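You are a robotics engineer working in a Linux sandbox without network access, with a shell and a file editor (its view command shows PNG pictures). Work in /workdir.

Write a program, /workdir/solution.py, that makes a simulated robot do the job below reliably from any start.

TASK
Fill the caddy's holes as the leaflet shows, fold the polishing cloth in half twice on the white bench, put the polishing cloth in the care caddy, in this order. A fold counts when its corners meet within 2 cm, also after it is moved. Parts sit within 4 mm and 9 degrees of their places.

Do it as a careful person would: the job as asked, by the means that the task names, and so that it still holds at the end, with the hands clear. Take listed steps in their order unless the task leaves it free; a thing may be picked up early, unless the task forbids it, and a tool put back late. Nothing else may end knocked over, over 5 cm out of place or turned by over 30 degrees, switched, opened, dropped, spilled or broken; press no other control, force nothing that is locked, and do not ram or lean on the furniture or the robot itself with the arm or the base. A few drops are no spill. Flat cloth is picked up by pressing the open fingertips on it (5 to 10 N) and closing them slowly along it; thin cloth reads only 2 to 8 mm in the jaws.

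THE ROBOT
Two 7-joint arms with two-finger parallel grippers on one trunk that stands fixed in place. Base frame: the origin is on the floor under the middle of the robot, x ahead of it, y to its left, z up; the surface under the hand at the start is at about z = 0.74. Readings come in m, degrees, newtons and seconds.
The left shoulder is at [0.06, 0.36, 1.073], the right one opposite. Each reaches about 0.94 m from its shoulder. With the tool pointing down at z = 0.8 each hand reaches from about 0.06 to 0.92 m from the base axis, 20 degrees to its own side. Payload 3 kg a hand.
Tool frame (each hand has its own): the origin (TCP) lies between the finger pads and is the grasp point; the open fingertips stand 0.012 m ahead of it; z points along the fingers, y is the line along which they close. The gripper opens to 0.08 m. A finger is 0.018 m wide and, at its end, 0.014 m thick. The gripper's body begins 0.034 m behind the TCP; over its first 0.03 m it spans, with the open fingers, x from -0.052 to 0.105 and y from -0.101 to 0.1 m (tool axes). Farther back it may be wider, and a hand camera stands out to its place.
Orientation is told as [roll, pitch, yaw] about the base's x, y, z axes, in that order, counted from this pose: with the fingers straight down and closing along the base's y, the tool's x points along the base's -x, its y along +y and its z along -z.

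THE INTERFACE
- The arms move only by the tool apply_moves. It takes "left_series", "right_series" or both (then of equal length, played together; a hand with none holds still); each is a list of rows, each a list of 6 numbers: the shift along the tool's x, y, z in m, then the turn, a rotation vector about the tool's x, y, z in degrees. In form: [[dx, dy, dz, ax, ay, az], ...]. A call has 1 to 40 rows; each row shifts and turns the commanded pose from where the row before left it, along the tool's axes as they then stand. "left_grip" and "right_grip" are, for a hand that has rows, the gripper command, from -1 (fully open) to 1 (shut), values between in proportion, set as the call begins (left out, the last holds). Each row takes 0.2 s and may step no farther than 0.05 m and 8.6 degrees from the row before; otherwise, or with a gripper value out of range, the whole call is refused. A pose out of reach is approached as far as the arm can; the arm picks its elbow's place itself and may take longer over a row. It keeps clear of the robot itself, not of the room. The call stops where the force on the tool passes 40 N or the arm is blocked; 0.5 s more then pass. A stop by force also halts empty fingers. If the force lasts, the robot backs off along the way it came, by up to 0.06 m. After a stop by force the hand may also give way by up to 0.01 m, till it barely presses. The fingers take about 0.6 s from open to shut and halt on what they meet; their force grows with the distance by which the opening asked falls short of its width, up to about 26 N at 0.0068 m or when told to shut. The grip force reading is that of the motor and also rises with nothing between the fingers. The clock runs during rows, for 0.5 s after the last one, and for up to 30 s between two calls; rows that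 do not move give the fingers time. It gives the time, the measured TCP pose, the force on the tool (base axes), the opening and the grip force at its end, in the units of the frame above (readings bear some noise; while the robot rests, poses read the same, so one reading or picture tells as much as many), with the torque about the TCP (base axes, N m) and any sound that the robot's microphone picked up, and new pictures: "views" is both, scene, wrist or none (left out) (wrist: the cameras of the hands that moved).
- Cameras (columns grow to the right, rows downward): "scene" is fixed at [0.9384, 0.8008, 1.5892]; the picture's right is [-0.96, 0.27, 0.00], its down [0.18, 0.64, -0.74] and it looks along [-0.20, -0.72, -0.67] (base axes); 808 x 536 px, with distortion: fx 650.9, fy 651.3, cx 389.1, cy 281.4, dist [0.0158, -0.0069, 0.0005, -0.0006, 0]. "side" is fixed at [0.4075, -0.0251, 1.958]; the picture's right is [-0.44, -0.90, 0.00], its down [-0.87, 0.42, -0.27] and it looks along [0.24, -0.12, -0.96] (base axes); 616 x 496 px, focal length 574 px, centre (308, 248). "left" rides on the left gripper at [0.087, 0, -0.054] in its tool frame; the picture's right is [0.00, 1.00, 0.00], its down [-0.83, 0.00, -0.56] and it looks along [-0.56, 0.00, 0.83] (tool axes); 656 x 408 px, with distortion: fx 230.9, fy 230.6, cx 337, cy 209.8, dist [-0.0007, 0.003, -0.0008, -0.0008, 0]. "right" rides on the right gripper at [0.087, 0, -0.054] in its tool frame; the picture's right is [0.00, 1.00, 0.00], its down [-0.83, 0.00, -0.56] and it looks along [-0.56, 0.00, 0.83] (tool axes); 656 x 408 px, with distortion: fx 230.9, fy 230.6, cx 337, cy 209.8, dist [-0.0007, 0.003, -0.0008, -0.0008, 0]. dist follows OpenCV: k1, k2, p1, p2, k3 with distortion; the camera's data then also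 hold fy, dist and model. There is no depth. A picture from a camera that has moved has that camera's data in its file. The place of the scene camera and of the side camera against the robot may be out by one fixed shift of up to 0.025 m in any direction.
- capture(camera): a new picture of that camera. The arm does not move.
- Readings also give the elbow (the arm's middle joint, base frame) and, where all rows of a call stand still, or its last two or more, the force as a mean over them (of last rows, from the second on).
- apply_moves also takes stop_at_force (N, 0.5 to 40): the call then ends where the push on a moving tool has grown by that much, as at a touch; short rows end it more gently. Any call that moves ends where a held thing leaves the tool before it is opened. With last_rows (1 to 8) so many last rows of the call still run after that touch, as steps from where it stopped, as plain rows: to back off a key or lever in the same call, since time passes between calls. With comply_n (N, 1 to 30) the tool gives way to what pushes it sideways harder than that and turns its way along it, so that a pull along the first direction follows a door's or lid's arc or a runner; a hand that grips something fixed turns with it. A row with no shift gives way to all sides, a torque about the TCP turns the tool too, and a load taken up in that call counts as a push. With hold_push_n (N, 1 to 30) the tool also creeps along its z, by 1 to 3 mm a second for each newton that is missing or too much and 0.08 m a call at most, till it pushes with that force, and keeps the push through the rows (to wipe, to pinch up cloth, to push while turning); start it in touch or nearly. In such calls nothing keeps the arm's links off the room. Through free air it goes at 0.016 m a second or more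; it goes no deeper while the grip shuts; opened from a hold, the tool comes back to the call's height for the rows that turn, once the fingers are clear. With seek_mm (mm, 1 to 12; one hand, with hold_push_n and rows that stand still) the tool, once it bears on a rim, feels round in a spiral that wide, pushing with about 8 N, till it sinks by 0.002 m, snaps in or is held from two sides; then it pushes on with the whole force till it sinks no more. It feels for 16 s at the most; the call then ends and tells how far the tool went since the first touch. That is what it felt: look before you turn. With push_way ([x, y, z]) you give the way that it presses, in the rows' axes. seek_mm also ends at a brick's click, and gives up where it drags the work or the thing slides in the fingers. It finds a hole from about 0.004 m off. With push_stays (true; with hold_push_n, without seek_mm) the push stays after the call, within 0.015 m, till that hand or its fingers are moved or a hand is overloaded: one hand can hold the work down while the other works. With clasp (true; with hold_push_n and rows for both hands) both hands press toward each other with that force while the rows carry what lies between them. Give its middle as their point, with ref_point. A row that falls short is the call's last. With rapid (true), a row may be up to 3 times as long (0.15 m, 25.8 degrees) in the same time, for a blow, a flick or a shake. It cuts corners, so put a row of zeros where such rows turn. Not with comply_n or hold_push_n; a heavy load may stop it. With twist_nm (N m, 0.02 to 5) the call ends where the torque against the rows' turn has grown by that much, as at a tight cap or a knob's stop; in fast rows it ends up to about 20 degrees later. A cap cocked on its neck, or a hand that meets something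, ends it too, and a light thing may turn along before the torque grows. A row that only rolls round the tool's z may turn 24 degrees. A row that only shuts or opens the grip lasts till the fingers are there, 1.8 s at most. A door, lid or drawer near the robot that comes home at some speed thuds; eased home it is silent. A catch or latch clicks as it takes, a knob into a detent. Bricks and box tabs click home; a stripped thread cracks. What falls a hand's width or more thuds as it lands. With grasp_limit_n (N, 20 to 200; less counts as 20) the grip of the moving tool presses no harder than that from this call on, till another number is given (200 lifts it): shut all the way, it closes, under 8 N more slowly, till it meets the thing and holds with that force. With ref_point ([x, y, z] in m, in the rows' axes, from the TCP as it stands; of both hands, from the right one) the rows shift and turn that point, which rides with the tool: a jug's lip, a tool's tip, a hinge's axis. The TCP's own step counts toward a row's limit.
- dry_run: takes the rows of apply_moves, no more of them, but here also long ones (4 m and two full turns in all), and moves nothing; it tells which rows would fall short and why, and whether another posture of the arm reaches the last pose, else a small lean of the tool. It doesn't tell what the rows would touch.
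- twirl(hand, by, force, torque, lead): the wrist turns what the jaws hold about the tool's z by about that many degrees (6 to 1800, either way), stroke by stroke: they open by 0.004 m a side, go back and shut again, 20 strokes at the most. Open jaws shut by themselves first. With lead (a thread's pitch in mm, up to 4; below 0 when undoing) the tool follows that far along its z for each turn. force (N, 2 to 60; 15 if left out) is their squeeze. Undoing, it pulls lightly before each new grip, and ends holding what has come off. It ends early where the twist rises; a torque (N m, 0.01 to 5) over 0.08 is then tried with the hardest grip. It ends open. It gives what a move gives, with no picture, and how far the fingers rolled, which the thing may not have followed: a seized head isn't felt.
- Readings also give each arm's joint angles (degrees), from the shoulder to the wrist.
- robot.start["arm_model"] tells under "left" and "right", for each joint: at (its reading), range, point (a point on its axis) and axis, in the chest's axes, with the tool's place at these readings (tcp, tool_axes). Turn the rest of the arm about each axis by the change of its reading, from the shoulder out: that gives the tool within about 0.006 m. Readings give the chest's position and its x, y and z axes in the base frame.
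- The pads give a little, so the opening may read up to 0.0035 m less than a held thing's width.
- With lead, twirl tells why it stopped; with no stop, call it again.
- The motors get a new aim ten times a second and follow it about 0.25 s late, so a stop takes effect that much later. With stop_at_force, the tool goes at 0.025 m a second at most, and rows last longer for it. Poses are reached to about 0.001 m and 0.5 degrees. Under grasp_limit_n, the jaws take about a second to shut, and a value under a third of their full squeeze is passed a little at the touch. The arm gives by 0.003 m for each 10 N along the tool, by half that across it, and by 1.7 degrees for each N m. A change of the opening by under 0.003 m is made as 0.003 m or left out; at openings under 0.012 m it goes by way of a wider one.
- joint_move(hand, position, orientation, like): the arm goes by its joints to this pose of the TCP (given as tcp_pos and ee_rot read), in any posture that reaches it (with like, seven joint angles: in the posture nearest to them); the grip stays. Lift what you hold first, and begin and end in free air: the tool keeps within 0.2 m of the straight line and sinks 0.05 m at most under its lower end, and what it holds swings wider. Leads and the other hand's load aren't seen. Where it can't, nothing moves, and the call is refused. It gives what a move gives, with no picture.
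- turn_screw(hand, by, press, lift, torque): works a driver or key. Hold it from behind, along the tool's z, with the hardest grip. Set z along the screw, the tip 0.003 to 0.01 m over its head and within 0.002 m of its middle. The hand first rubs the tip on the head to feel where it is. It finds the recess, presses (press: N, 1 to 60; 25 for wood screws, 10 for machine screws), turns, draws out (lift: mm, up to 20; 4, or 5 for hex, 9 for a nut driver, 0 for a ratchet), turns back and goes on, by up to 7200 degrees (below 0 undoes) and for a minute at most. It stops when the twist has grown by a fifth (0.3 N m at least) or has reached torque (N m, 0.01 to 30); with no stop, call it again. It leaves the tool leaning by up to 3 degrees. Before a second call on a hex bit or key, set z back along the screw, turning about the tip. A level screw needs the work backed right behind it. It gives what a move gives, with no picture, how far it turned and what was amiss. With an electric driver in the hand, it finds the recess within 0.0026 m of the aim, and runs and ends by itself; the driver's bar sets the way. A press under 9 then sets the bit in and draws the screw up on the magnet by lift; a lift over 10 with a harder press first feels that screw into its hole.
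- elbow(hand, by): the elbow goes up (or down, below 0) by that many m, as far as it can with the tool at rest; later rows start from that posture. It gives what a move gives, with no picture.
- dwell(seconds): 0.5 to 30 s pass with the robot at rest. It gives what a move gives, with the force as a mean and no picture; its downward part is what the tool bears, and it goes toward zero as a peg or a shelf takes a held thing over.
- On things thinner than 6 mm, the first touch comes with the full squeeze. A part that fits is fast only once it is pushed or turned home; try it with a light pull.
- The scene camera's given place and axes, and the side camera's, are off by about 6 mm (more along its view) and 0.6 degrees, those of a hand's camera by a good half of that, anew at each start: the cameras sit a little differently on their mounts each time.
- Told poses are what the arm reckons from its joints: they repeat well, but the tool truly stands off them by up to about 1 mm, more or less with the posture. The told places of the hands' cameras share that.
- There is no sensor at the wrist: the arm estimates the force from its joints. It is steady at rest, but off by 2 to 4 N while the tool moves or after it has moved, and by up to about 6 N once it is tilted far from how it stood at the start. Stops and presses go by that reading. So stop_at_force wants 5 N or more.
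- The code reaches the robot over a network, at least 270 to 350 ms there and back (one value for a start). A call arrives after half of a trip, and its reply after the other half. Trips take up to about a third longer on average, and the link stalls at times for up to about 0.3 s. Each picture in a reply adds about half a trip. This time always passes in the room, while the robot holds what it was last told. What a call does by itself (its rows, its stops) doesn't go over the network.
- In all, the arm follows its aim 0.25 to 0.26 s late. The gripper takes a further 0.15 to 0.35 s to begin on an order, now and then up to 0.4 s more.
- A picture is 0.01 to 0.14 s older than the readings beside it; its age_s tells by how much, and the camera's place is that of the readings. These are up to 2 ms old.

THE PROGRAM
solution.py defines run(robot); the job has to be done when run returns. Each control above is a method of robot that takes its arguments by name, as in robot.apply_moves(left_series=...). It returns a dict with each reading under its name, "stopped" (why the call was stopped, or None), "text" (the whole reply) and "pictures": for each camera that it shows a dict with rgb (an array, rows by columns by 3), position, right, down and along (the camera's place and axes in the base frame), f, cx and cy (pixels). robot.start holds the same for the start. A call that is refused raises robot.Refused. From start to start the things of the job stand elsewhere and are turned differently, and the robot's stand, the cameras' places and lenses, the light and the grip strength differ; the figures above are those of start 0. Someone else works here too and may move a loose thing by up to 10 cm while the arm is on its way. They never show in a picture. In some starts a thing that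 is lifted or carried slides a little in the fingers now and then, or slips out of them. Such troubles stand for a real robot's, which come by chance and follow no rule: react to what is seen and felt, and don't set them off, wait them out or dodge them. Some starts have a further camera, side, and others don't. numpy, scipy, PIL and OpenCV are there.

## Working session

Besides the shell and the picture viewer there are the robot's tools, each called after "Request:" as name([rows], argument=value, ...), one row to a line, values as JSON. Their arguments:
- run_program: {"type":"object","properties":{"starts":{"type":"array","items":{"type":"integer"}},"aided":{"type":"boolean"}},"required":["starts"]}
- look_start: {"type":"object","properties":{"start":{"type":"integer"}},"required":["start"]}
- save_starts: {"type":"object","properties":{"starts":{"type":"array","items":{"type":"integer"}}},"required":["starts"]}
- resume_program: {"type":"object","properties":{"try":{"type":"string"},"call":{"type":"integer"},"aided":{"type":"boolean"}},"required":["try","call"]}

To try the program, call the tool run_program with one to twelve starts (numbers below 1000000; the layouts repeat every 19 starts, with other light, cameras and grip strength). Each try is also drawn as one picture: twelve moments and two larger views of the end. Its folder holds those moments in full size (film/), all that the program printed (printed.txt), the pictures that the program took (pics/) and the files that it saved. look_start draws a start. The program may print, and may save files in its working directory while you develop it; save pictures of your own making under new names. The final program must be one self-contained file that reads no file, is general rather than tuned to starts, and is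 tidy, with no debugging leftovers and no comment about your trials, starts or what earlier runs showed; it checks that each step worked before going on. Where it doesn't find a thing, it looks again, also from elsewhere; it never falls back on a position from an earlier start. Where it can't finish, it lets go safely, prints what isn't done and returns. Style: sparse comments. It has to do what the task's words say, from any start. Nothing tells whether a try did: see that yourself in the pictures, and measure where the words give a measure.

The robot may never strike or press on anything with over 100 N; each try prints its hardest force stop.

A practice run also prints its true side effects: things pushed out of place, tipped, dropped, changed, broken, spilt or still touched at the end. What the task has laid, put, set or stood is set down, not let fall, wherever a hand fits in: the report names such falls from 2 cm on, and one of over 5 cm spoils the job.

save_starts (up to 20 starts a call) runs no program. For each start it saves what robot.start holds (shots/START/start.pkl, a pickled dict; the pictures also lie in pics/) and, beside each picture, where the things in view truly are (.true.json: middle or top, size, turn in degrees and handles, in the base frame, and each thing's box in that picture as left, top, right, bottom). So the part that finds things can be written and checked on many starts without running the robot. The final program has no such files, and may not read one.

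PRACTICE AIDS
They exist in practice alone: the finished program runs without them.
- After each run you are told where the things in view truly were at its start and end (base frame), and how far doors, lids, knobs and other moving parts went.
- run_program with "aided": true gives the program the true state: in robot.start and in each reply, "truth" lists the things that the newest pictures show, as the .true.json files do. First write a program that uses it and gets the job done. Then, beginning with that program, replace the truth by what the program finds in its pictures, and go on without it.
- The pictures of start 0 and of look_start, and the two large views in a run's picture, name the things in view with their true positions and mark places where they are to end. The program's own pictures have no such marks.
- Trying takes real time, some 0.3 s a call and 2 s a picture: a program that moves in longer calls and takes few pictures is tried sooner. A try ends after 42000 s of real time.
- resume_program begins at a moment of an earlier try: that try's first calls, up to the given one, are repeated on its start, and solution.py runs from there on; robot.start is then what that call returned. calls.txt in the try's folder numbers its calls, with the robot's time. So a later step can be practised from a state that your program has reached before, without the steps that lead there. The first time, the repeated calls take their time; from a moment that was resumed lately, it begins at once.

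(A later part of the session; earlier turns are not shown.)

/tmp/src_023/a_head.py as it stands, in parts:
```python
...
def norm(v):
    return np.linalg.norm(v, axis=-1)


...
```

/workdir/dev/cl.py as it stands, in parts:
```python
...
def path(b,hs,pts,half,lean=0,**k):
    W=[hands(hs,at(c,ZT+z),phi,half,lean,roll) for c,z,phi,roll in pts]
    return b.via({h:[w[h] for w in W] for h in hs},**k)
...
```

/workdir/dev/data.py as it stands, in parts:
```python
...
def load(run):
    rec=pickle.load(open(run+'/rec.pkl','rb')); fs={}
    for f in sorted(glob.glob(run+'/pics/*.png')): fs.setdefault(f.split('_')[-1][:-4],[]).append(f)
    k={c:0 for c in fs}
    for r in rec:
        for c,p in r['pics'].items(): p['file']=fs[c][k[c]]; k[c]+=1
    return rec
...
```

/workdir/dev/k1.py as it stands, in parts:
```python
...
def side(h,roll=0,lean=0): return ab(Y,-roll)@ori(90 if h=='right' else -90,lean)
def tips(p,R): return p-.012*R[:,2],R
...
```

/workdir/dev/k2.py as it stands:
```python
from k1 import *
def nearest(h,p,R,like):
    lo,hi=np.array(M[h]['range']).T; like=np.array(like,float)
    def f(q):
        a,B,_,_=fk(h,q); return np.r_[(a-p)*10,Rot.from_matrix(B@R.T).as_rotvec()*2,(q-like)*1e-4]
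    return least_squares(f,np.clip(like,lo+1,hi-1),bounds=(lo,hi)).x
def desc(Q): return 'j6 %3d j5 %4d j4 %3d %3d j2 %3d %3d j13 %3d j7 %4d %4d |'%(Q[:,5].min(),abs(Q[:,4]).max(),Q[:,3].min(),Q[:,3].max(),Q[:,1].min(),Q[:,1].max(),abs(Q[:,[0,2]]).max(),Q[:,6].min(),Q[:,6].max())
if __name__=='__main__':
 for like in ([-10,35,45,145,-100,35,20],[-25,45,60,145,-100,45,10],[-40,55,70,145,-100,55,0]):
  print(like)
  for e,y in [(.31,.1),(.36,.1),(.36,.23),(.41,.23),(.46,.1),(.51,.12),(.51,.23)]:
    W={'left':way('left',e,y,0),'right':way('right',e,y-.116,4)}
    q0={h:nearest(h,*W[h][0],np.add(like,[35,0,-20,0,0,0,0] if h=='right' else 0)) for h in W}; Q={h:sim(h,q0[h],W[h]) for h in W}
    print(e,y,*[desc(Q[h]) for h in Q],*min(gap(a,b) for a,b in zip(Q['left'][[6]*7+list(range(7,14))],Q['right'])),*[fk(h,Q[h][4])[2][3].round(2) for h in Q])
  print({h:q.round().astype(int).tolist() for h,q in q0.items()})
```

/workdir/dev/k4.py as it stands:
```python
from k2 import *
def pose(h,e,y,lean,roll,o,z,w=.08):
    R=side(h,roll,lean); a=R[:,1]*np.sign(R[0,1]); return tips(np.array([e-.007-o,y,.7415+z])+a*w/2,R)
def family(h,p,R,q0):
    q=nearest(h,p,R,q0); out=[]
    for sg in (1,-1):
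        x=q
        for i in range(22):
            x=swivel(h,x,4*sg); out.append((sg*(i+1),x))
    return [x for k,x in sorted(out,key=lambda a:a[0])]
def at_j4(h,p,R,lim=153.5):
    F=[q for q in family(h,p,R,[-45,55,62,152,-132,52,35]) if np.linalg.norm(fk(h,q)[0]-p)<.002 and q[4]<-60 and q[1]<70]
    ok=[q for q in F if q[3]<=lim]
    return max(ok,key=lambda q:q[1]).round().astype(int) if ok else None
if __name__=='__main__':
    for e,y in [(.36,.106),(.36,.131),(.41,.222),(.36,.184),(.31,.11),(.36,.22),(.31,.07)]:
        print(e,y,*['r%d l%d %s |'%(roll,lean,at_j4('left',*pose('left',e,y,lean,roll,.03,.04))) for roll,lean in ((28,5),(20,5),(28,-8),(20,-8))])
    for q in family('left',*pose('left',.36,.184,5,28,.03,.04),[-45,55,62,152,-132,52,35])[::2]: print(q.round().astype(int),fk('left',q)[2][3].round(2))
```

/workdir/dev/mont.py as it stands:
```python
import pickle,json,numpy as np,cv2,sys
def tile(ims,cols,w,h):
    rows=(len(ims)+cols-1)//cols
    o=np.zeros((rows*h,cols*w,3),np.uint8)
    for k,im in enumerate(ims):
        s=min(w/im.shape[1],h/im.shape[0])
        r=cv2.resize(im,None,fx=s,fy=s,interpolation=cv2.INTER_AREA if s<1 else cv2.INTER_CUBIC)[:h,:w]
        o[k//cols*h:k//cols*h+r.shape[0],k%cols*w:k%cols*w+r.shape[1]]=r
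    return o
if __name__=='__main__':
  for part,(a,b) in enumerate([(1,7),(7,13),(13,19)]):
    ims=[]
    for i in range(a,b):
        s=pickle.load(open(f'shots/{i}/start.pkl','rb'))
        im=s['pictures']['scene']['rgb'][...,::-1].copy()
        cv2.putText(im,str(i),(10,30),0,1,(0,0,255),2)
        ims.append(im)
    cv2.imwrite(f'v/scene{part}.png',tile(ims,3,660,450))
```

Request:
run_program(starts=[472,491,510,529,548,567,586,605,624,643,662,681], aided=true)

```text
start 472: the program ran to its end; ended at 34 s after 15 calls; force stops 0; side effects: none; picture: runs/025_start472/film.png
truly, at the start (base frame, m): care caddy middle [0.69, -0.203, 0.758], turned 99.0 degrees; polish bottle middle [0.804, 0.055, 0.798], turned 53.0 degrees; oil bottle middle [0.88, 0.03, 0.791], turned -42.0 degrees; yellow wax crayon middle [0.777, -0.018, 0.776], turned 133.0 degrees; touch-up marker middle [0.6, 0.017, 0.794], turned -75.0 degrees; red wax crayon middle [0.738, 0.076, 0.776], turned 124.0 degrees; stencil brush middle [0.682, 0.038, 0.797], turned -75.0 degrees; polishing cloth middle [0.726, 0.249, 0.74], its own corners [[0.56, 0.396, 0.741], [0.579, 0.094, 0.741], [0.882, 0.107, 0.741], [0.864, 0.409, 0.741]], 100% lying open; white bench top [0.86, 0.085, 0.74], turned -90.0 degrees; care caddy top [0.719, -0.199, 0.746], turned 99.0 degrees; marker holder middle [0.621, 0.022, 0.75], turned -75.0 degrees
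truly, at the end (base frame, m): care caddy middle [0.69, -0.203, 0.758], turned 99.0 degrees; polish bottle middle [0.804, 0.055, 0.798], turned 53.0 degrees; oil bottle middle [0.88, 0.03, 0.791], turned -42.0 degrees; yellow wax crayon middle [0.777, -0.018, 0.776], turned 133.0 degrees; touch-up marker middle [0.6, 0.017, 0.794], turned -75.0 degrees; red wax crayon middle [0.738, 0.076, 0.776], turned 124.0 degrees; stencil brush middle [0.682, 0.038, 0.797], turned -75.0 degrees; polishing cloth middle [0.726, 0.249, 0.74], its own corners [[0.56, 0.396, 0.741], [0.579, 0.094, 0.741], [0.882, 0.107, 0.741], [0.864, 0.409, 0.741]], 100% lying open; white bench top [0.86, 0.085, 0.74], turned -90.0 degrees; care caddy top [0.719, -0.199, 0.746], turned 99.0 degrees; marker holder middle [0.621, 0.022, 0.75], turned -75.0 degrees

start 491: the program ran to its end; ended at 35 s after 15 calls; force stops 0; side effects: none; picture: runs/025_start491/film.png
truly, at the start (base frame, m): care caddy middle [0.69, -0.203, 0.758], turned 99.0 degrees; polish bottle middle [0.804, 0.055, 0.798], turned 53.0 degrees; oil bottle middle [0.88, 0.03, 0.791], turned -42.0 degrees; yellow wax crayon middle [0.777, -0.018, 0.776], turned 133.0 degrees; touch-up marker middle [0.6, 0.017, 0.794], turned -75.0 degrees; red wax crayon middle [0.738, 0.076, 0.776], turned 124.0 degrees; stencil brush middle [0.682, 0.038, 0.797], turned -75.0 degrees; polishing cloth middle [0.726, 0.249, 0.74], its own corners [[0.56, 0.396, 0.741], [0.579, 0.094, 0.741], [0.882, 0.107, 0.741], [0.864, 0.409, 0.741]], 100% lying open; white bench top [0.86, 0.085, 0.74], turned -90.0 degrees; care caddy top [0.719, -0.199, 0.746], turned 99.0 degrees; marker holder middle [0.621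, 0.022, 0.75], turned -75.0 degrees
truly, at the end (base frame, m): care caddy middle [0.69, -0.203, 0.758], turned 99.0 degrees; polish bottle middle [0.804, 0.055, 0.798], turned 53.0 degrees; oil bottle middle [0.88, 0.03, 0.791], turned -42.0 degrees; yellow wax crayon middle [0.777, -0.018, 0.776], turned 133.0 degrees; touch-up marker middle [0.6, 0.017, 0.794], turned -75.0 degrees; red wax crayon middle [0.738, 0.076, 0.776], turned 124.0 degrees; stencil brush middle [0.682, 0.038, 0.797], turned -75.0 degrees; polishing cloth middle [0.726, 0.249, 0.74], its own corners [[0.56, 0.396, 0.741], [0.579, 0.094, 0.741], [0.882, 0.107, 0.741], [0.864, 0.409, 0.741]], 100% lying open; white bench top [0.86, 0.085, 0.74], turned -90.0 degrees; care caddy top [0.719, -0.199, 0.746], turned 99.0 degrees; marker holder middle [0.621, 0.022, 0.75], turned -75.0 degrees

start 510: the program ran to its end; ended at 34 s after 15 calls; force stops 0; side effects: none; picture: runs/025_start510/film.png
truly, at the start (base frame, m): care caddy middle [0.69, -0.203, 0.758], turned 99.0 degrees; polish bottle middle [0.804, 0.055, 0.798], turned 53.0 degrees; oil bottle middle [0.88, 0.03, 0.791], turned -42.0 degrees; yellow wax crayon middle [0.777, -0.018, 0.776], turned 133.0 degrees; touch-up marker middle [0.6, 0.017, 0.794], turned -75.0 degrees; red wax crayon middle [0.738, 0.076, 0.776], turned 124.0 degrees; stencil brush middle [0.682, 0.038, 0.797], turned -75.0 degrees; polishing cloth middle [0.726, 0.249, 0.74], its own corners [[0.56, 0.396, 0.741], [0.579, 0.094, 0.741], [0.882, 0.107, 0.741], [0.864, 0.409, 0.741]], 100% lying open; white bench top [0.86, 0.085, 0.74], turned -90.0 degrees; care caddy top [0.719, -0.199, 0.746], turned 99.0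 degrees; marker holder middle [0.621, 0.022, 0.75], turned -75.0 degrees
truly, at the end (base frame, m): care caddy middle [0.69, -0.203, 0.758], turned 99.0 degrees; polish bottle middle [0.804, 0.055, 0.798], turned 53.0 degrees; oil bottle middle [0.88, 0.03, 0.791], turned -42.0 degrees; yellow wax crayon middle [0.777, -0.018, 0.776], turned 133.0 degrees; touch-up marker middle [0.6, 0.017, 0.794], turned -75.0 degrees; red wax crayon middle [0.738, 0.076, 0.776], turned 124.0 degrees; stencil brush middle [0.682, 0.038, 0.797], turned -75.0 degrees; polishing cloth middle [0.726, 0.249, 0.74], its own corners [[0.56, 0.396, 0.741], [0.579, 0.094, 0.741], [0.882, 0.107, 0.741], [0.864, 0.409, 0.741]], 100% lying open; white bench top [0.86, 0.085, 0.74], turned -90.0 degrees; care caddy top [0.719, -0.199, 0.746], turned 99.0 degrees; marker holder middle [0.621, 0.022, 0.75], turned -75.0 degrees

start 529: the program ran to its end; ended at 36 s after 15 calls; force stops 0; side effects: none; picture: runs/025_start529/film.png
truly, at the start (base frame, m): care caddy middle [0.69, -0.203, 0.758], turned 99.0 degrees; polish bottle middle [0.804, 0.055, 0.798], turned 53.0 degrees; oil bottle middle [0.88, 0.03, 0.791], turned -42.0 degrees; yellow wax crayon middle [0.777, -0.018, 0.776], turned 133.0 degrees; touch-up marker middle [0.6, 0.017, 0.794], turned -75.0 degrees; red wax crayon middle [0.738, 0.076, 0.776], turned 124.0 degrees; stencil brush middle [0.682, 0.038, 0.797], turned -75.0 degrees; polishing cloth middle [0.726, 0.249, 0.74], its own corners [[0.56, 0.396, 0.741], [0.579, 0.094, 0.741], [0.882, 0.107, 0.741], [0.864, 0.409, 0.741]], 100% lying open; white bench top [0.86, 0.085, 0.74], turned -90.0 degrees; care caddy top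 [0.719, -0.199, 0.746], turned 99.0 degrees; marker holder middle [0.621, 0.022, 0.75], turned -75.0 degrees
truly, at the end (base frame, m): care caddy middle [0.69, -0.203, 0.758], turned 99.0 degrees; polish bottle middle [0.804, 0.055, 0.798], turned 53.0 degrees; oil bottle middle [0.88, 0.03, 0.791], turned -42.0 degrees; yellow wax crayon middle [0.777, -0.018, 0.776], turned 133.0 degrees; touch-up marker middle [0.6, 0.017, 0.794], turned -75.0 degrees; red wax crayon middle [0.738, 0.076, 0.776], turned 124.0 degrees; stencil brush middle [0.682, 0.038, 0.797], turned -75.0 degrees; polishing cloth middle [0.726, 0.249, 0.74], its own corners [[0.56, 0.396, 0.741], [0.579, 0.094, 0.741], [0.882, 0.107, 0.741], [0.864, 0.409, 0.741]], 100% lying open; white bench top [0.86, 0.085, 0.74], turned -90.0 degrees; care caddy top [0.719, -0.199, 0.746], turned 99.0 degrees; marker holder middle [0.621, 0.022, 0.75], turned -75.0 degrees

start 548: the program ran to its end; ended at 33 s after 15 calls; force stops 0; side effects: none; picture: runs/025_start548/film.png
truly, at the start (base frame, m): care caddy middle [0.69, -0.203, 0.758], turned 99.0 degrees; polish bottle middle [0.804, 0.055, 0.798], turned 53.0 degrees; oil bottle middle [0.88, 0.03, 0.791], turned -42.0 degrees; yellow wax crayon middle [0.777, -0.018, 0.776], turned 133.0 degrees; touch-up marker middle [0.6, 0.017, 0.794], turned -75.0 degrees; red wax crayon middle [0.738, 0.076, 0.776], turned 124.0 degrees; stencil brush middle [0.682, 0.038, 0.797], turned -75.0 degrees; polishing cloth middle [0.726, 0.249, 0.74], its own corners [[0.56, 0.396, 0.741], [0.579, 0.094, 0.741], [0.882, 0.107, 0.741], [0.864, 0.409, 0.741]], 100% lying open; white bench top [0.86, 0.085, 0.74],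 turned -90.0 degrees; care caddy top [0.719, -0.199, 0.746], turned 99.0 degrees; marker holder middle [0.621, 0.022, 0.75], turned -75.0 degrees
truly, at the end (base frame, m): care caddy middle [0.69, -0.203, 0.758], turned 99.0 degrees; polish bottle middle [0.804, 0.055, 0.798], turned 53.0 degrees; oil bottle middle [0.88, 0.03, 0.791], turned -42.0 degrees; yellow wax crayon middle [0.777, -0.018, 0.776], turned 133.0 degrees; touch-up marker middle [0.6, 0.017, 0.794], turned -75.0 degrees; red wax crayon middle [0.738, 0.076, 0.776], turned 124.0 degrees; stencil brush middle [0.682, 0.038, 0.797], turned -75.0 degrees; polishing cloth middle [0.726, 0.249, 0.74], its own corners [[0.56, 0.396, 0.741], [0.579, 0.094, 0.741], [0.882, 0.107, 0.741], [0.864, 0.409, 0.741]], 100% lying open; white bench top [0.86, 0.085, 0.74], turned -90.0 degrees; care caddy top [0.719, -0.199, 0.746], turned 99.0 degrees; marker holder middle [0.621, 0.022, 0.75], turned -75.0 degrees

start 567: the program ran to its end; ended at 34 s after 15 calls; force stops 0; side effects: none; picture: runs/025_start567/film.png
truly, at the start (base frame, m): care caddy middle [0.69, -0.203, 0.758], turned 99.0 degrees; polish bottle middle [0.804, 0.055, 0.798], turned 53.0 degrees; oil bottle middle [0.88, 0.03, 0.791], turned -42.0 degrees; yellow wax crayon middle [0.777, -0.018, 0.776], turned 133.0 degrees; touch-up marker middle [0.6, 0.017, 0.794], turned -75.0 degrees; red wax crayon middle [0.738, 0.076, 0.776], turned 124.0 degrees; stencil brush middle [0.682, 0.038, 0.797], turned -75.0 degrees; polishing cloth middle [0.726, 0.249, 0.74], its own corners [[0.56, 0.396, 0.741], [0.579, 0.094, 0.741], [0.882, 0.107, 0.741], [0.864, 0.409, 0.741]], 100% lying open;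 white bench top [0.86, 0.085, 0.74], turned -90.0 degrees; care caddy top [0.719, -0.199, 0.746], turned 99.0 degrees; marker holder middle [0.621, 0.022, 0.75], turned -75.0 degrees
truly, at the end (base frame, m): care caddy middle [0.69, -0.203, 0.758], turned 99.0 degrees; polish bottle middle [0.804, 0.055, 0.798], turned 53.0 degrees; oil bottle middle [0.88, 0.03, 0.791], turned -42.0 degrees; yellow wax crayon middle [0.777, -0.018, 0.776], turned 133.0 degrees; touch-up marker middle [0.6, 0.017, 0.794], turned -75.0 degrees; red wax crayon middle [0.738, 0.076, 0.776], turned 124.0 degrees; stencil brush middle [0.682, 0.038, 0.797], turned -75.0 degrees; polishing cloth middle [0.726, 0.249, 0.74], its own corners [[0.56, 0.396, 0.741], [0.579, 0.094, 0.741], [0.882, 0.107, 0.741], [0.864, 0.409, 0.741]], 100% lying open; white bench top [0.86, 0.085, 0.74], turned -90.0 degrees; care caddy top [0.719, -0.199, 0.746], turned 99.0 degrees; marker holder middle [0.621, 0.022, 0.75], turned -75.0 degrees

start 586: the program ran to its end; ended at 32 s after 12 calls; force stops 0; side effects: none; picture: runs/025_start586/film.png
truly, at the start (base frame, m): care caddy middle [0.69, -0.203, 0.758], turned 99.0 degrees; polish bottle middle [0.804, 0.055, 0.798], turned 53.0 degrees; oil bottle middle [0.88, 0.03, 0.791], turned -42.0 degrees; yellow wax crayon middle [0.777, -0.018, 0.776], turned 133.0 degrees; touch-up marker middle [0.6, 0.017, 0.794], turned -75.0 degrees; red wax crayon middle [0.738, 0.076, 0.776], turned 124.0 degrees; stencil brush middle [0.682, 0.038, 0.797], turned -75.0 degrees; polishing cloth middle [0.726, 0.249, 0.74], its own corners [[0.56, 0.396, 0.741], [0.579, 0.094, 0.741], [0.882, 0.107, 0.741], [0.864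, 0.409, 0.741]], 100% lying open; white bench top [0.86, 0.085, 0.74], turned -90.0 degrees; care caddy top [0.719, -0.199, 0.746], turned 99.0 degrees; marker holder middle [0.621, 0.022, 0.75], turned -75.0 degrees
truly, at the end (base frame, m): care caddy middle [0.69, -0.203, 0.758], turned 99.0 degrees; polish bottle middle [0.804, 0.055, 0.798], turned 53.0 degrees; oil bottle middle [0.88, 0.03, 0.791], turned -42.0 degrees; yellow wax crayon middle [0.777, -0.018, 0.776], turned 133.0 degrees; touch-up marker middle [0.6, 0.017, 0.794], turned -75.0 degrees; red wax crayon middle [0.738, 0.076, 0.776], turned 124.0 degrees; stencil brush middle [0.682, 0.038, 0.797], turned -75.0 degrees; polishing cloth middle [0.726, 0.249, 0.74], its own corners [[0.56, 0.396, 0.741], [0.579, 0.094, 0.741], [0.882, 0.107, 0.741], [0.864, 0.409, 0.741]], 100% lying open; white bench top [0.86, 0.085, 0.74], turned -90.0 degrees; care caddy top [0.719, -0.199, 0.746], turned 99.0 degrees; marker holder middle [0.621, 0.022, 0.75], turned -75.0 degrees

start 605: the program ran to its end; ended at 28 s after 12 calls; force stops 0; side effects: none; picture: runs/025_start605/film.png
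truly, at the start (base frame, m): care caddy middle [0.69, -0.203, 0.758], turned 99.0 degrees; polish bottle middle [0.804, 0.055, 0.798], turned 53.0 degrees; oil bottle middle [0.88, 0.03, 0.791], turned -42.0 degrees; yellow wax crayon middle [0.777, -0.018, 0.776], turned 133.0 degrees; touch-up marker middle [0.6, 0.017, 0.794], turned -75.0 degrees; red wax crayon middle [0.738, 0.076, 0.776], turned 124.0 degrees; stencil brush middle [0.682, 0.038, 0.797], turned -75.0 degrees; polishing cloth middle [0.726, 0.249, 0.74], its own corners [[0.56, 0.396, 0.741], [0.579, 0.094, 0.741], [0.882, 0.107, 0.741], [0.863, 0.409, 0.741]], 100% lying open; white bench top [0.86, 0.085, 0.74], turned -90.0 degrees; care caddy top [0.719, -0.199, 0.746], turned 99.0 degrees; marker holder middle [0.621, 0.022, 0.75], turned -75.0 degrees
truly, at the end (base frame, m): care caddy middle [0.69, -0.203, 0.758], turned 99.0 degrees; polish bottle middle [0.804, 0.055, 0.798], turned 53.0 degrees; oil bottle middle [0.88, 0.03, 0.791], turned -42.0 degrees; yellow wax crayon middle [0.777, -0.018, 0.776], turned 133.0 degrees; touch-up marker middle [0.6, 0.017, 0.794], turned -75.0 degrees; red wax crayon middle [0.738, 0.076, 0.776], turned 124.0 degrees; stencil brush middle [0.682, 0.038, 0.797], turned -75.0 degrees; polishing cloth middle [0.726, 0.249, 0.74], its own corners [[0.56, 0.396, 0.741], [0.579, 0.094, 0.741], [0.882, 0.107, 0.741], [0.863, 0.409, 0.741]], 100% lying open; white bench top [0.86, 0.085, 0.74], turned -90.0 degrees; care caddy top [0.719, -0.199, 0.746], turned 99.0 degrees; marker holder middle [0.621, 0.022, 0.75], turned -75.0 degrees

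start 624: the program ran to its end; ended at 31 s after 12 calls; force stops 0; side effects: none; picture: runs/025_start624/film.png
truly, at the start (base frame, m): care caddy middle [0.69, -0.203, 0.758], turned 99.0 degrees; polish bottle middle [0.804, 0.055, 0.798], turned 53.0 degrees; oil bottle middle [0.88, 0.03, 0.791], turned -42.0 degrees; yellow wax crayon middle [0.777, -0.018, 0.776], turned 133.0 degrees; touch-up marker middle [0.6, 0.017, 0.794], turned -75.0 degrees; red wax crayon middle [0.738, 0.076, 0.776], turned 124.0 degrees; stencil brush middle [0.682, 0.038, 0.797], turned -75.0 degrees; polishing cloth middle [0.726, 0.249, 0.74], its own corners [[0.56, 0.396, 0.741], [0.579, 0.094, 0.741], [0.882, 0.107, 0.741], [0.863, 0.409, 0.741]], 100% lying open; white bench top [0.86, 0.085, 0.74], turned -90.0 degrees; care caddy top [0.719, -0.199, 0.746], turned 99.0 degrees; marker holder middle [0.621, 0.022, 0.75], turned -75.0 degrees
truly, at the end (base frame, m): care caddy middle [0.69, -0.203, 0.758], turned 99.0 degrees; polish bottle middle [0.804, 0.055, 0.798], turned 53.0 degrees; oil bottle middle [0.88, 0.03, 0.791], turned -42.0 degrees; yellow wax crayon middle [0.777, -0.018, 0.776], turned 133.0 degrees; touch-up marker middle [0.6, 0.017, 0.794], turned -75.0 degrees; red wax crayon middle [0.738, 0.076, 0.776], turned 124.0 degrees; stencil brush middle [0.682, 0.038, 0.797], turned -75.0 degrees; polishing cloth middle [0.726, 0.249, 0.74], its own corners [[0.56, 0.396, 0.741], [0.579, 0.094, 0.741], [0.882, 0.107, 0.741], [0.863, 0.409, 0.741]], 100% lying open; white bench top [0.86, 0.085, 0.74], turned -90.0 degrees; care caddy top [0.719, -0.199, 0.746], turned 99.0 degrees; marker holder middle [0.621,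 0.022, 0.75], turned -75.0 degrees

start 643: the program ran to its end; ended at 37 s after 17 calls; force stops 0; side effects: none; picture: runs/025_start643/film.png
truly, at the start (base frame, m): care caddy middle [0.69, -0.203, 0.758], turned 99.0 degrees; polish bottle middle [0.804, 0.055, 0.798], turned 53.0 degrees; oil bottle middle [0.88, 0.03, 0.791], turned -42.0 degrees; yellow wax crayon middle [0.777, -0.018, 0.776], turned 133.0 degrees; touch-up marker middle [0.6, 0.017, 0.794], turned -75.0 degrees; red wax crayon middle [0.738, 0.076, 0.776], turned 124.0 degrees; stencil brush middle [0.682, 0.038, 0.797], turned -75.0 degrees; polishing cloth middle [0.726, 0.249, 0.74], its own corners [[0.56, 0.396, 0.741], [0.579, 0.094, 0.741], [0.882, 0.107, 0.741], [0.864, 0.409, 0.741]], 100% lying open; white bench top [0.86, 0.085, 0.74], turned -90.0 degrees; care caddy top [0.719, -0.199, 0.746], turned 99.0 degrees; marker holder middle [0.621, 0.022, 0.75], turned -75.0 degrees
truly, at the end (base frame, m): care caddy middle [0.69, -0.203, 0.758], turned 99.0 degrees; polish bottle middle [0.804, 0.055, 0.798], turned 53.0 degrees; oil bottle middle [0.88, 0.03, 0.791], turned -42.0 degrees; yellow wax crayon middle [0.777, -0.018, 0.776], turned 133.0 degrees; touch-up marker middle [0.6, 0.017, 0.794], turned -75.0 degrees; red wax crayon middle [0.738, 0.076, 0.776], turned 124.0 degrees; stencil brush middle [0.682, 0.038, 0.797], turned -75.0 degrees; polishing cloth middle [0.726, 0.249, 0.74], its own corners [[0.56, 0.396, 0.741], [0.579, 0.094, 0.741], [0.882, 0.107, 0.741], [0.864, 0.409, 0.741]], 100% lying open; white bench top [0.86, 0.085, 0.74], turned -90.0 degrees; care caddy top [0.719, -0.199, 0.746], turned 99.0 degrees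; marker holder middle [0.621, 0.022, 0.75], turned -75.0 degrees

start 662: the program ran to its end; ended at 33 s after 17 calls; force stops 0; side effects: none; picture: runs/025_start662/film.png
truly, at the start (base frame, m): care caddy middle [0.69, -0.203, 0.758], turned 99.0 degrees; polish bottle middle [0.804, 0.055, 0.798], turned 53.0 degrees; oil bottle middle [0.88, 0.03, 0.791], turned -42.0 degrees; yellow wax crayon middle [0.777, -0.018, 0.776], turned 133.0 degrees; touch-up marker middle [0.6, 0.017, 0.794], turned -75.0 degrees; red wax crayon middle [0.738, 0.076, 0.776], turned 124.0 degrees; stencil brush middle [0.682, 0.038, 0.797], turned -75.0 degrees; polishing cloth middle [0.726, 0.249, 0.74], its own corners [[0.56, 0.396, 0.741], [0.579, 0.094, 0.741], [0.882, 0.107, 0.741], [0.864, 0.409, 0.741]], 100% lying open; white bench top [0.86, 0.085, 0.74], turned -90.0 degrees; care caddy top [0.719, -0.199, 0.746], turned 99.0 degrees; marker holder middle [0.621, 0.022, 0.75], turned -75.0 degrees
truly, at the end (base frame, m): care caddy middle [0.69, -0.203, 0.758], turned 99.0 degrees; polish bottle middle [0.804, 0.055, 0.798], turned 53.0 degrees; oil bottle middle [0.88, 0.03, 0.791], turned -42.0 degrees; yellow wax crayon middle [0.777, -0.018, 0.776], turned 133.0 degrees; touch-up marker middle [0.6, 0.017, 0.794], turned -75.0 degrees; red wax crayon middle [0.738, 0.076, 0.776], turned 124.0 degrees; stencil brush middle [0.682, 0.038, 0.797], turned -75.0 degrees; polishing cloth middle [0.726, 0.249, 0.74], its own corners [[0.56, 0.396, 0.741], [0.579, 0.094, 0.741], [0.882, 0.107, 0.741], [0.864, 0.409, 0.741]], 100% lying open; white bench top [0.86, 0.085, 0.74], turned -90.0 degrees; care caddy top [0.719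, -0.199, 0.746], turned 99.0 degrees; marker holder middle [0.621, 0.022, 0.75], turned -75.0 degrees

start 681: the program ran to its end; ended at 33 s after 17 calls; force stops 0; side effects: none; picture: runs/025_start681/film.png
truly, at the start (base frame, m): care caddy middle [0.69, -0.203, 0.758], turned 99.0 degrees; polish bottle middle [0.804, 0.055, 0.798], turned 53.0 degrees; oil bottle middle [0.88, 0.03, 0.791], turned -42.0 degrees; yellow wax crayon middle [0.777, -0.018, 0.776], turned 133.0 degrees; touch-up marker middle [0.6, 0.017, 0.794], turned -75.0 degrees; red wax crayon middle [0.738, 0.076, 0.776], turned 124.0 degrees; stencil brush middle [0.682, 0.038, 0.797], turned -75.0 degrees; polishing cloth middle [0.726, 0.249, 0.74], its own corners [[0.56, 0.396, 0.741], [0.579, 0.094, 0.741], [0.882, 0.107, 0.741], [0.864, 0.409, 0.741]], 100% lying open; white bench top [0.86, 0.085, 0.74], turned -90.0 degrees; care caddy top [0.719, -0.199, 0.746], turned 99.0 degrees; marker holder middle [0.621, 0.022, 0.75], turned -75.0 degrees
truly, at the end (base frame, m): care caddy middle [0.69, -0.203, 0.758], turned 99.0 degrees; polish bottle middle [0.804, 0.055, 0.798], turned 53.0 degrees; oil bottle middle [0.88, 0.03, 0.791], turned -42.0 degrees; yellow wax crayon middle [0.777, -0.018, 0.776], turned 133.0 degrees; touch-up marker middle [0.6, 0.017, 0.794], turned -75.0 degrees; red wax crayon middle [0.738, 0.076, 0.776], turned 124.0 degrees; stencil brush middle [0.682, 0.038, 0.797], turned -75.0 degrees; polishing cloth middle [0.726, 0.249, 0.74], its own corners [[0.56, 0.396, 0.741], [0.579, 0.094, 0.741], [0.882, 0.107, 0.741], [0.864, 0.409, 0.741]], 100% lying open; white bench top [0.86, 0.085, 0.74], turned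 -90.0 degrees; care caddy top [0.719, -0.199, 0.746], turned 99.0 degrees; marker holder middle [0.621, 0.022, 0.75], turned -75.0 degrees
```

```bash
cd /workdir; for d in runs/025_*; do head -1 $d/log.txt; grep -E '^(##|!!)' $d/log.txt | awk '!/ready|far/' | sed -E 's/## //; s/\] \[.*/]/; s/, / /g' | awk 'NR<8||/land|!!/' | tr '\n' ' '; echo; done
```

```text
{'g': (0.36, 0.22, 28, 5, 'low')}
over [-76 62 72 157 -104 50 -6] out [-78 60 68 168 -139 55 17] low [-73 63 60 164 -146 56 19] under [-75 62 66 163 -139 54 15] shut [-73 62 61 166 -146 57 20] rest [-73 62 61 166 -146 57 20] peel [-77 61 66 167 -138 54 16] land [33 15 -18 130 -164 -33 93] 
{'g': (0.36, 0.184, 28, 5, 'low')}
over [-67 60 71 155 -103 50 -1] out [-67 58 70 165 -135 57 24] low [-62 61 62 162 -141 58 26] under [-64 59 67 160 -136 55 23] shut [-63 61 62 164 -142 58 28] rest [-62 61 62 164 -142 58 28] peel [-66 58 68 164 -133 56 23] land [38 16 -17 128 -164 -33 98] 
{'g': (0.36, 0.2, 28, 5, 'low')}
over [-70 61 71 156 -103 50 -3] out [-73 60 69 166 -137 56 20] low [-66 62 61 163 -144 58 24] under [-69 60 66 161 -138 54 19] shut [-67 61 62 165 -144 58 24] rest [-67 61 62 165 -144 58 24] peel [-71 60 67 166 -135 55 20] land [36 16 -18 129 -164 -33 96] 
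{'g': (0.36, 0.22, 20, 0, 'low')}
over [-71 58 73 157 -102 53 -3] out [-72 56 71 164 -122 54 13] low [-67 60 62 161 -130 56 16] under [-69 58 68 159 -123 54 12] shut [-68 58 65 163 -129 56 17] rest [-68 58 65 163 -129 56 17] peel [-72 56 70 164 -122 54 13] land [62 -10 -44 138 -9 50 -66] 
{'g': (0.36, 0.184, 20, 0, 'low')}
over [-63 58 72 154 -100 53 1] out [-62 55 71 161 -119 55 20] low [-57 59 63 158 -126 56 22] under [-60 56 68 156 -120 54 17] shut [-58 57 65 160 -125 56 23] rest [-58 57 65 160 -125 56 23] peel [-62 56 70 161 -118 55 19] land [-70 50 100 132 -53 71 -31] 
{'g': (0.36, 0.2, 20, 0, 'low')}
over [-67 58 73 155 -100 53 -1] out [-67 55 71 163 -121 55 17] low [-61 59 63 159 -128 56 19] under [-64 58 68 158 -121 54 14] shut [-63 58 65 162 -126 56 20] rest [-63 58 65 162 -126 56 20] peel [-67 56 70 163 -120 55 16] land [45 -7 -26 137 -4 50 -67] 
{'g': (0.36, 0.22, 20, 0, 'fast')}
in [-67 60 62 161 -130 56 16] under [-69 58 68 159 -123 53 11] shut [-68 58 65 163 -128 56 16] rest [-68 58 65 163 -128 56 16] peel [-72 57 70 164 -122 55 13] peel [-59 18 69 162 -101 19 16] peel [49 -6 -32 170 -35 9 -39] land [60 -10 -42 138 -9 50 -66] 
{'g': (0.36, 0.184, 20, 0, 'fast')}
in [-56 58 63 158 -126 56 23] under [-59 56 68 156 -119 54 17] shut [-58 57 65 160 -126 56 23] rest [-58 57 65 160 -126 56 23] peel [-62 55 70 161 -118 54 19] peel [-68 53 79 162 -104 53 10] peel [-74 52 88 160 -87 52 -2] land [-69 55 101 131 -56 75 -29] 
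{'g': (0.36, 0.2, 20, 0, 'fast')}
in [-61 59 63 159 -127 56 20] under [-63 57 68 158 -121 54 15] shut [-63 58 65 162 -127 56 20] rest [-63 58 65 162 -127 56 20] peel [-66 55 70 163 -120 54 17] peel [-65 33 76 162 -102 33 14] peel [34 -4 -10 169 -25 9 -43] land [37 -7 -18 137 -3 50 -68] 
{'g': (0.36, 0.22, 28, 5, 'elbow')}
over [-75 61 71 157 -104 50 -6] out [-78 60 68 168 -139 55 17] low [-73 63 60 164 -146 56 19] elbow [-87 84 55 167 -152 69 -2] under [-84 78 63 165 -143 65 2] shut [-83 77 58 168 -150 66 6] rest [-83 77 58 168 -150 66 6] land [32 15 -17 130 -164 -33 92] 
{'g': (0.36, 0.184, 28, 5, 'elbow')}
over [-67 61 71 154 -103 50 -1] out [-68 59 70 165 -135 58 24] low [-62 62 61 162 -142 58 26] elbow [-76 83 58 164 -148 72 7] under [-73 76 66 162 -140 67 10] shut [-72 76 61 165 -146 69 14] rest [-72 76 61 165 -146 69 14] land [-85 95 73 168 -125 84 -6] 
{'g': (0.36, 0.2, 28, 5, 'elbow')}
over [-71 61 72 156 -103 50 -4] out [-72 59 69 166 -137 56 21] low [-66 62 61 163 -144 58 23] elbow [-81 83 57 166 -150 71 4] under [-78 77 65 163 -141 66 6] shut [-77 76 59 166 -147 67 11] rest [-77 76 59 166 -147 67 11] land [-87 86 72 169 -126 76 -5] 
```

```bash
cd /workdir; for s in 472 491 529 548 643 662; do d=runs/025_start$s; head -1 $d/log.txt; grep -E '^(##|!!)' $d/log.txt | tail -n 8 | sed -E 's/## //; s/, / /g' | cut -c1-170; done
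```

```text
{'g': (0.36, 0.22, 28, 5, 'low')}
peel [-77 61 66 167 -138 54 16] [0.2 0.63 1.2] 24.4 None
peel [-49 14 59 160 -127 12 42] [0.19 0.4 1.37] 26.6 None
peel [69 11 -56 149 -135 -16 61] [0.16 0.28 1.37] 30.1 None
peel [69 19 -59 138 -140 -33 69] [0.18 0.25 1.36] 31.3 None
!! short ready [([-14.1 0.8 -5.5] 2)]
peel [33 15 -17 130 -164 -33 92] [0.21 0.3 1.36] 32.8 None
!! short ready [([-102.7 0.2 -121.2] 2)]
land [33 15 -18 130 -164 -33 93] [0.21 0.29 1.36] 33.8 None
{'g': (0.36, 0.184, 28, 5, 'low')}
peel [-66 58 68 164 -133 56 23] [0.25 0.59 1.21] 24.9 None
peel [-53 22 68 160 -117 21 34] [0.21 0.43 1.35] 26.9 None
peel [69 14 -49 145 -142 -18 76] [0.16 0.26 1.37] 30.5 None
peel [71 20 -54 135 -143 -33 78] [0.17 0.24 1.35] 31.8 None
!! short ready [([-16.7 -0.2 -5.3] 2)]
peel [38 16 -18 128 -164 -33 98] [0.2 0.28 1.35] 33.3 None
!! short ready [([-104.6 -0.5 -120.6] 3)]
land [38 16 -17 128 -164 -33 98] [0.2 0.28 1.35] 34.4 None
{'g': (0.36, 0.22, 20, 0, 'low')}
shut [-68 58 65 163 -129 56 17] [0.24 0.6 1.21] 20.9 None
rest [-68 58 65 163 -129 56 17] [0.24 0.6 1.21] 23.8 None
peel [-72 56 70 164 -122 54 13] [0.22 0.6 1.22] 25.1 None
peel [-59 18 68 162 -102 19 16] [0.19 0.43 1.36] 27.2 None
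peel [54 -6 -37 170 -37 10 -38] [0.12 0.36 1.39] 31.0 None
peel [59 -11 -41 164 -22 23 -51] [0.11 0.39 1.39] 32.3 None
peel [63 -8 -44 158 -12 28 -60] [0.12 0.37 1.39] 33.6 None
land [62 -10 -44 138 -9 50 -66] [0.11 0.39 1.39] 35.4 None
{'g': (0.36, 0.184, 20, 0, 'low')}
shut [-58 57 65 160 -125 56 23] [0.27 0.56 1.22] 21.0 None
rest [-58 57 65 160 -125 56 23] [0.27 0.56 1.22] 23.9 None
peel [-62 56 70 161 -118 55 19] [0.26 0.57 1.23] 25.2 None
peel [-66 45 78 162 -102 45 12] [0.23 0.54 1.28] 26.9 None
peel [-74 45 88 161 -84 47 -3] [0.2 0.55 1.29] 28.1 None
peel [-75 48 93 156 -71 53 -14] [0.2 0.56 1.29] 29.4 None
peel [-72 49 91 150 -66 56 -19] [0.21 0.56 1.28] 30.7 None
land [-70 50 100 132 -53 71 -31] [0.22 0.55 1.29] 32.4 None
{'g': (0.36, 0.22, 28, 5, 'elbow')}
peel [-88 80 61 169 -142 68 0] [0.14 0.68 1.09] 26.9 None
peel [-57 18 66 161 -125 16 38] [0.19 0.43 1.36] 29.3 None
peel [59 10 -44 147 -146 -16 73] [0.17 0.29 1.37] 32.7 None
peel [61 16 -48 137 -149 -30 78] [0.18 0.27 1.36] 34.1 None
!! short ready [([-13.5 -0.1 -4.6] 2)]
peel [32 15 -17 130 -164 -33 93] [0.21 0.29 1.36] 35.6 None
!! short ready [([-102.1 0.5 -120.1] 2)]
land [32 15 -17 130 -164 -33 92] [0.21 0.3 1.36] 36.6 None
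{'g': (0.36, 0.184, 28, 5, 'elbow')}
!! short ready [([-8.4 -0.1 -28.5] 6)]
peel [-85 95 73 168 -124 84 -7] [0.17 0.66 1.02] 29.7 None
!! short ready [([-31.9 -0.1 -57.8] 13)]
peel [-85 95 73 168 -125 84 -6] [0.17 0.66 1.02] 30.7 None
!! short ready [([-64.8 -0.1 -66.9] 18)]
peel [-85 95 73 168 -125 84 -6] [0.17 0.66 1.02] 31.8 None
!! short ready [([-154.8 -0.1 -183.9] 18)]
land [-85 95 73 168 -125 84 -6] [0.17 0.66 1.02] 32.8 None
```

```bash
cd /workdir/dev; cat > /tmp/t.py <<'E'
import sys; sys.path.insert(0,'/workdir/dev')
from k4 import *
def j4(p,R):
    lo,hi=np.array(M['left']['range']).T
    def f(q):
        a,B,_,_=fk('left',q); return np.r_[(a-p)*10,Rot.from_matrix(B@R.T).as_rotvec()*2,(q[1]-58)*.01]
    q=least_squares(f,[-65,55,62,162,-122,52,15],bounds=(lo,hi+[0,0,0,20,0,0,0])).x; return int(q[3])
for e,y,lean in [(.36,.22,5),(.36,.22,0),(.36,.187,0),(.36,.131,5)]:
    print(e,y,lean,'rows z; cols u=0,.02,.04,.07; roll 28,18,8,0')
    for z in (.003,.025,.058,.095,.125): print(z,[[j4(*tips(np.array([e-.007+u,y,.7415+z]),side('left',r,lean))) for r in (28,18,8,0)] for u in (0,.02,.04,.07)])
E
python /tmp/t.py
```

```text
0.36 0.22 5 rows z; cols u=0,.02,.04,.07; roll 28,18,8,0
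0.003 [[165, 162, 159, 157], [162, 159, 156, 154], [159, 156, 153, 151], [155, 152, 149, 147]]
0.025 [[167, 164, 161, 159], [164, 161, 158, 156], [161, 158, 155, 153], [157, 154, 151, 148]]
0.058 [[170, 167, 164, 161], [167, 164, 161, 158], [164, 161, 158, 155], [159, 157, 153, 150]]
0.095 [[173, 170, 166, 163], [170, 167, 163, 160], [167, 164, 160, 157], [162, 159, 155, 152]]
0.125 [[175, 171, 168, 164], [172, 168, 164, 161], [168, 165, 161, 157], [164, 160, 156, 152]]
0.36 0.22 0 rows z; cols u=0,.02,.04,.07; roll 28,18,8,0
0.003 [[165, 162, 159, 156], [162, 159, 156, 153], [160, 156, 153, 150], [155, 152, 149, 146]]
0.025 [[167, 164, 161, 158], [165, 161, 158, 155], [162, 158, 155, 152], [157, 154, 151, 148]]
0.058 [[170, 167, 163, 160], [167, 164, 160, 157], [164, 161, 157, 154], [160, 156, 153, 149]]
0.095 [[173, 169, 165, 162], [170, 166, 162, 159], [167, 163, 159, 156], [162, 158, 154, 151]]
0.125 [[174, 171, 166, 163], [171, 167, 163, 159], [168, 164, 160, 156], [163, 160, 155, 151]]
0.36 0.187 0 rows z; cols u=0,.02,.04,.07; roll 28,18,8,0
0.003 [[163, 160, 156, 154], [160, 157, 154, 151], [157, 154, 151, 148], [153, 150, 147, 144]]
0.025 [[165, 162, 158, 155], [162, 159, 156, 153], [159, 156, 153, 150], [155, 152, 148, 145]]
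0.058 [[168, 164, 161, 158], [165, 161, 158, 155], [162, 158, 155, 152], [157, 154, 150, 147]]
0.095 [[170, 166, 162, 159], [167, 163, 160, 156], [164, 160, 157, 153], [160, 156, 152, 148]]
0.125 [[171, 167, 163, 160], [168, 164, 160, 157], [165, 162, 157, 154], [161, 157, 153, 149]]
0.36 0.131 5 rows z; cols u=0,.02,.04,.07; roll 28,18,8,0
0.003 [[158, 155, 152, 150], [155, 152, 149, 147], [153, 150, 147, 145], [149, 146, 143, 141]]
0.025 [[160, 157, 154, 152], [157, 154, 151, 149], [155, 152, 149, 146], [151, 148, 145, 142]]
0.058 [[163, 159, 156, 154], [160, 157, 154, 151], [157, 154, 151, 148], [153, 150, 147, 144]]
0.095 [[165, 162, 158, 155], [162, 159, 156, 153], [159, 156, 153, 150], [155, 152, 148, 145]]
0.125 [[166, 163, 159, 156], [163, 160, 156, 153], [161, 157, 154, 150], [156, 153, 149, 146]]
```

```bash
cd /workdir; cat src/b1_view.py; python dev/tags.py v/a.png 4 420 024 "carry:right:0,tray:right:0" 400 401 402 404 405 407 409 412 >/dev/null; python - <<'E'
import pickle,glob,numpy as np
for d in sorted(glob.glob('/workdir/runs/024_*')):
    r=pickle.load(open(d+'/rec.pkl','rb')); first={}
    for x in r:
        if x['tag'].startswith('hover'):
            w=x['tag'].split()[1]; n=next(n for n in x['truth'] if w in n and 'holder' not in n)
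            t0=next(y['truth'][n] for y in r if n in y['truth']); e=np.linalg.norm(np.subtract(x['truth'][n]['centre'],t0['centre']))
            if e>.003: print(d[-3:],n,round(e,3),x['truth'][n]['tilt'])
E
```

```text
# Mean and spread of log(red/green), log(blue/green) and log brightness, against the bench's white.
COLOURS = {
    "blue": (-0.45, 0.55, -0.2, 0.25, 0.25, 0.7), "brown": (0.40, -0.28, -0.75, 0.14, 0.17, 0.55),
    "black": (0.02, 0.02, -1.7, 0.14, 0.15, 0.65), "label": (0.01, -0.01, 0.0, 0.08, 0.09, 0.45),
    "white": (0.0, 0.02, 0.1, 0.07, 0.08, 0.4), "grey": (0.02, 0.0, -0.35, 0.07, 0.08, 0.35),
    "green": (-0.58, -0.43, -0.65, 0.25, 0.18, 0.55), "cream": (0.12, -0.22, 0.0, 0.07, 0.10, 0.35),
    "red": (0.92, -0.1, -0.4, 0.28, 0.2, 0.6), "yellow": (0.23, -1.1, -0.1, 0.14, 0.33, 0.55),
    "tan": (0.26, -0.43, -0.2, 0.08, 0.13, 0.4), "hole": (0.31, -0.44, -1.5, 0.16, 0.25, 0.65),
    "cloth": (-0.55, -0.04, -0.34, 0.2, 0.1, 0.4),
}


def grid(*axes):
    return np.stack(np.meshgrid(*axes, indexing="ij"), -1)


def sample(image, uv):
    flat = uv.reshape(-1, 2).astype(np.float32)
    padded = np.resize(flat, (-(-len(flat) // 1024), 1024, 2))
    values = cv2.remap(image, padded, None, cv2.INTER_LINEAR)
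    return values.reshape(-1, *image.shape[2:])[:len(flat)].reshape(uv.shape[:-1] + image.shape[2:])


class View:
    """A picture with its camera; `fix` is that camera's mounting error, shared between its views."""

    def __init__(self, picture, fix, tool=None, opening=0.08):
        self.fix, self.tool, self.cache = fix, tool, {}
        self.given = np.array(picture["position"], float)
        self.axes = Rot.from_matrix(np.array([picture[k] for k in ("right", "down", "along")]).T).as_matrix()
        self.f = np.array([picture["f"], picture.get("fy", picture["f"])])
        self.middle = np.array([picture["cx"], picture["cy"]])
        self.dist = np.array(picture.get("dist", np.zeros(5)), float)
        rgb = picture["rgb"].astype(np.float32)
        self.free = np.zeros(rgb.shape[:2], np.float32)
        self.free[3:-3, 3:-3] = 1
        if tool is not None:
            for side in (-1, 1):
                corners = [[x, side * (opening / 2 + y), z] for x in (-0.011, 0.011)
                           for y, z in ((-0.001, 0.013), (0.016, 0.013), (-0.001, -0.012), (0.004, -0.05), (0.032, -0.05))]
                outline = cv2.convexHull(self.project(tool[0] + corners @ tool[1].T).astype(np.int32))
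                cv2.fillConvexPoly(self.free, outline, 0)
        spots = self.project(grid(np.arange(0.3, 1.0, 0.008), np.arange(-0.5, 0.5, 0.008), [BENCH]))
        seen = sample(rgb, spots)[self.sees(spots)]
        seen = seen[seen.max(1) < 1.38 * seen.min(1)]
        white = np.median(seen[seen[:, 1] >= np.percentile(seen[:, 1], 40)], 0) if len(seen) > 30 else np.full(3, 160)
        self.rgb = (rgb / white).astype(np.float32)
        log = np.log(cv2.GaussianBlur(self.rgb, (0, 0), 0.6) + 0.04)
        self.tone = np.dstack([log[..., 0] - log[..., 1], log[..., 2] - log[..., 1], log.max(2)])

    def place(self, fix=None):
        fix = self.fix if fix is None else fix
        return self.given + self.axes @ fix[:3], self.axes @ Rot.from_rotvec(fix[3:]).as_matrix()

    def project(self, points, fix=None):
        eye, axes = self.place(fix)
        q = (points - eye) @ axes
        x, y = (np.clip(q[..., i] / np.maximum(q[..., 2], 1e-4), -2.5, 2.5) for i in (0, 1))
        k1, k2, p1, p2, k3 = self.dist
        r2 = x * x + y * y
        k = 1 + r2 * (k1 + r2 * (k2 + r2 * k3))
        bent = [x * k + 2 * p1 * x * y + p2 * (r2 + 2 * x * x), y * k + 2 * p2 * x * y + p1 * (r2 + 2 * y * y)]
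        return np.where(q[..., 2:] > 0.01, np.stack(bent, -1) * self.f + self.middle, -99)

    def rays(self, uv):
        flat = cv2.undistortPoints(((uv - self.middle) / self.f).reshape(-1, 1, 2), np.eye(3), self.dist)[:, 0]
        return unit(np.c_[flat, np.ones(len(flat))] @ self.place()[1].T)

    def sees(self, uv):
        return sample(self.free, uv) > 0.99

    def like(self, colour):
        if colour not in self.cache:
            mean, spread = np.float32(COLOURS[colour]).reshape(2, 3)
            self.cache[colour] = np.exp(-0.25 * (((self.tone - mean) / spread) ** 2).sum(2)) * self.free
        return self.cache[colour]


def from_above(views, image_of, points):
    """Mean of an image over the views that see each point, and the number of those views."""
    total, count = 0, 0
    for view in views:
        uv = view.project(points)
        seen = view.sees(uv)
        total, count = total + sample(image_of(view), uv) * seen, count + seen
    return (total / np.maximum(count, 1)).astype(np.float32), count


def hole_place(caddy, name, z=RIM):
    """The caddy's pose is x, y and the bearing from its middle to the row of holes."""
    return at(caddy, z) + heading(caddy[2]) * 0.1023 + heading(caddy[2] + 90) * KINDS[name].hole[0] / 1000


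def find_box(views, z, size, yaws, holes=(), avoid=None):
    """Rough pose (x, y, yaw) of a wooden box whose top lies at z and has the holes (x, y, radius)."""
    cell = 0.003
    points = grid(np.arange(0.15, 1.1, cell), np.arange(-0.8, 0.45, cell), [z])[:, :, 0]
    wood, count = from_above(views, lambda v: v.like("tan"), points)
    dark = from_above(views, lambda v: v.like("hole"), points)[0]
    wood, dark = (wood + dark - 0.5) * (count > 0), (dark - wood) * (count > 0)
    span = np.arange(-60, 61) * cell
    best = (-np.inf, None)
    for yaw in yaws:
        local = grid(span, span) @ about(Z, yaw)[:2, :2]
        beyond = (abs(local) - np.array(size) / 2).max(2)
        inside, outside = (beyond < 0) & (beyond > -0.02), (beyond > 0.008) & (beyond < 0.025)
        score = cv2.filter2D(wood.astype(np.float32), -1, np.float32(inside / inside.sum() - outside / outside.sum()))
        pattern = np.zeros(beyond.shape, np.float32)
        for x, y, r in holes:
            gap = norm(local - [x, y]) - r
            disc, ring = gap < -0.001, (gap > 0.002) & (gap < 0.008)
            pattern += (disc / disc.sum() - ring / ring.sum()) / (len(holes) + 2)
        score += cv2.filter2D(dark.astype(np.float32), -1, pattern)
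        if avoid is not None:
            score[avoid(points)] = -1
        i = np.unravel_index(score.argmax(), score.shape)
        best = max(best, (score[i], [*points[i][:2], yaw]), key=lambda b: b[0])
    DBG.box = best[0]  #D
    return np.array(best[1]) if best[0] > 0.3 else None


def rough_caddy(views, empty, yaw=None):
    holes = [(*hole_place((0, 0, 0), name)[:2], KINDS[name].hole[1] / 1000) for name in empty]
    return find_box(views, RIM, CADDY, np.arange(-180, 180, 2.0) if yaw is None else yaw + np.arange(-40, 41, 2.0), holes)


def find_holder(views, caddy, last):
    return find_box(views, HOLDER_TOP, HOLDER, last[2] + np.arange(-39, 40, 3.0), avoid=lambda p: (
        (norm(p[..., :2] - last[:2]) > 0.12) | (abs((p - at(caddy, 0)) @ about(Z, caddy[2])[:, :2]) < 0.145).all(-1)))


def spot_hole(view, guess, r, within):
    """Pixel of the middle of an empty hole near the guess, or None."""
    around = heading(np.arange(0, 360, 10.0))
    eye = view.place()[0]
    if eye[2] - RIM < 0.45 * norm(eye - guess):
        return None
    lip = 1.2 * norm(eye - guess) / view.f[0]
    for reach in (within, within / 4, within / 16):
        span = np.linspace(-reach, reach, 13)
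        tries = guess + grid(span, span, [0.0]).reshape(-1, 1, 3)
        inner, outer = (view.project(tries + around * (r + d)) for d in (-lip, lip))
        step = np.clip(sample(view.tone, outer)[..., 2] - sample(view.tone, inner)[..., 2], -0.3, 0.7)
        step *= np.minimum(2 * sample(view.like("tan"), view.project(tries + around * (r + 2 * lip))), 1)
        i = step.mean(1).argmax()
        guess = tries[i, 0]
    return view.project(guess) if (step[i] > 0.12).mean() > 0.7 and view.sees(inner[i]).mean() > 0.8 else None


def fit_caddy(sightings, caddy, fix=None):
    """Caddy pose from hole sightings (view, name, pixel); with `fix`, the camera's mounting too."""
    def misses(x):
        mount = x[3:] if fix is not None else None
        seen = [(v.project(hole_place(x, n), mount) - uv) / (0.3 + 0.12 / norm(v.given - hole_place(x, n)))
                for v, n, uv in sightings]
        return np.concatenate(seen + [[(x[2] - caddy[2]) / 2], x[3:] / np.repeat([0.004, 0.007], 3)[:len(x) - 3]])

    start = np.r_[caddy, [] if fix is None else fix]
    x = least_squares(misses, start, loss="soft_l1", x_scale=np.where(np.arange(len(start)) == 2, 1, 0.004)).x
    DBG.res = misses(x)[:2 * len(sightings)]  #D
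    if fix is not None:
        fix[:] = x[3:]
    return x[:3]
405 touch-up marker 0.294 0
405 touch-up marker 0.294 0
```

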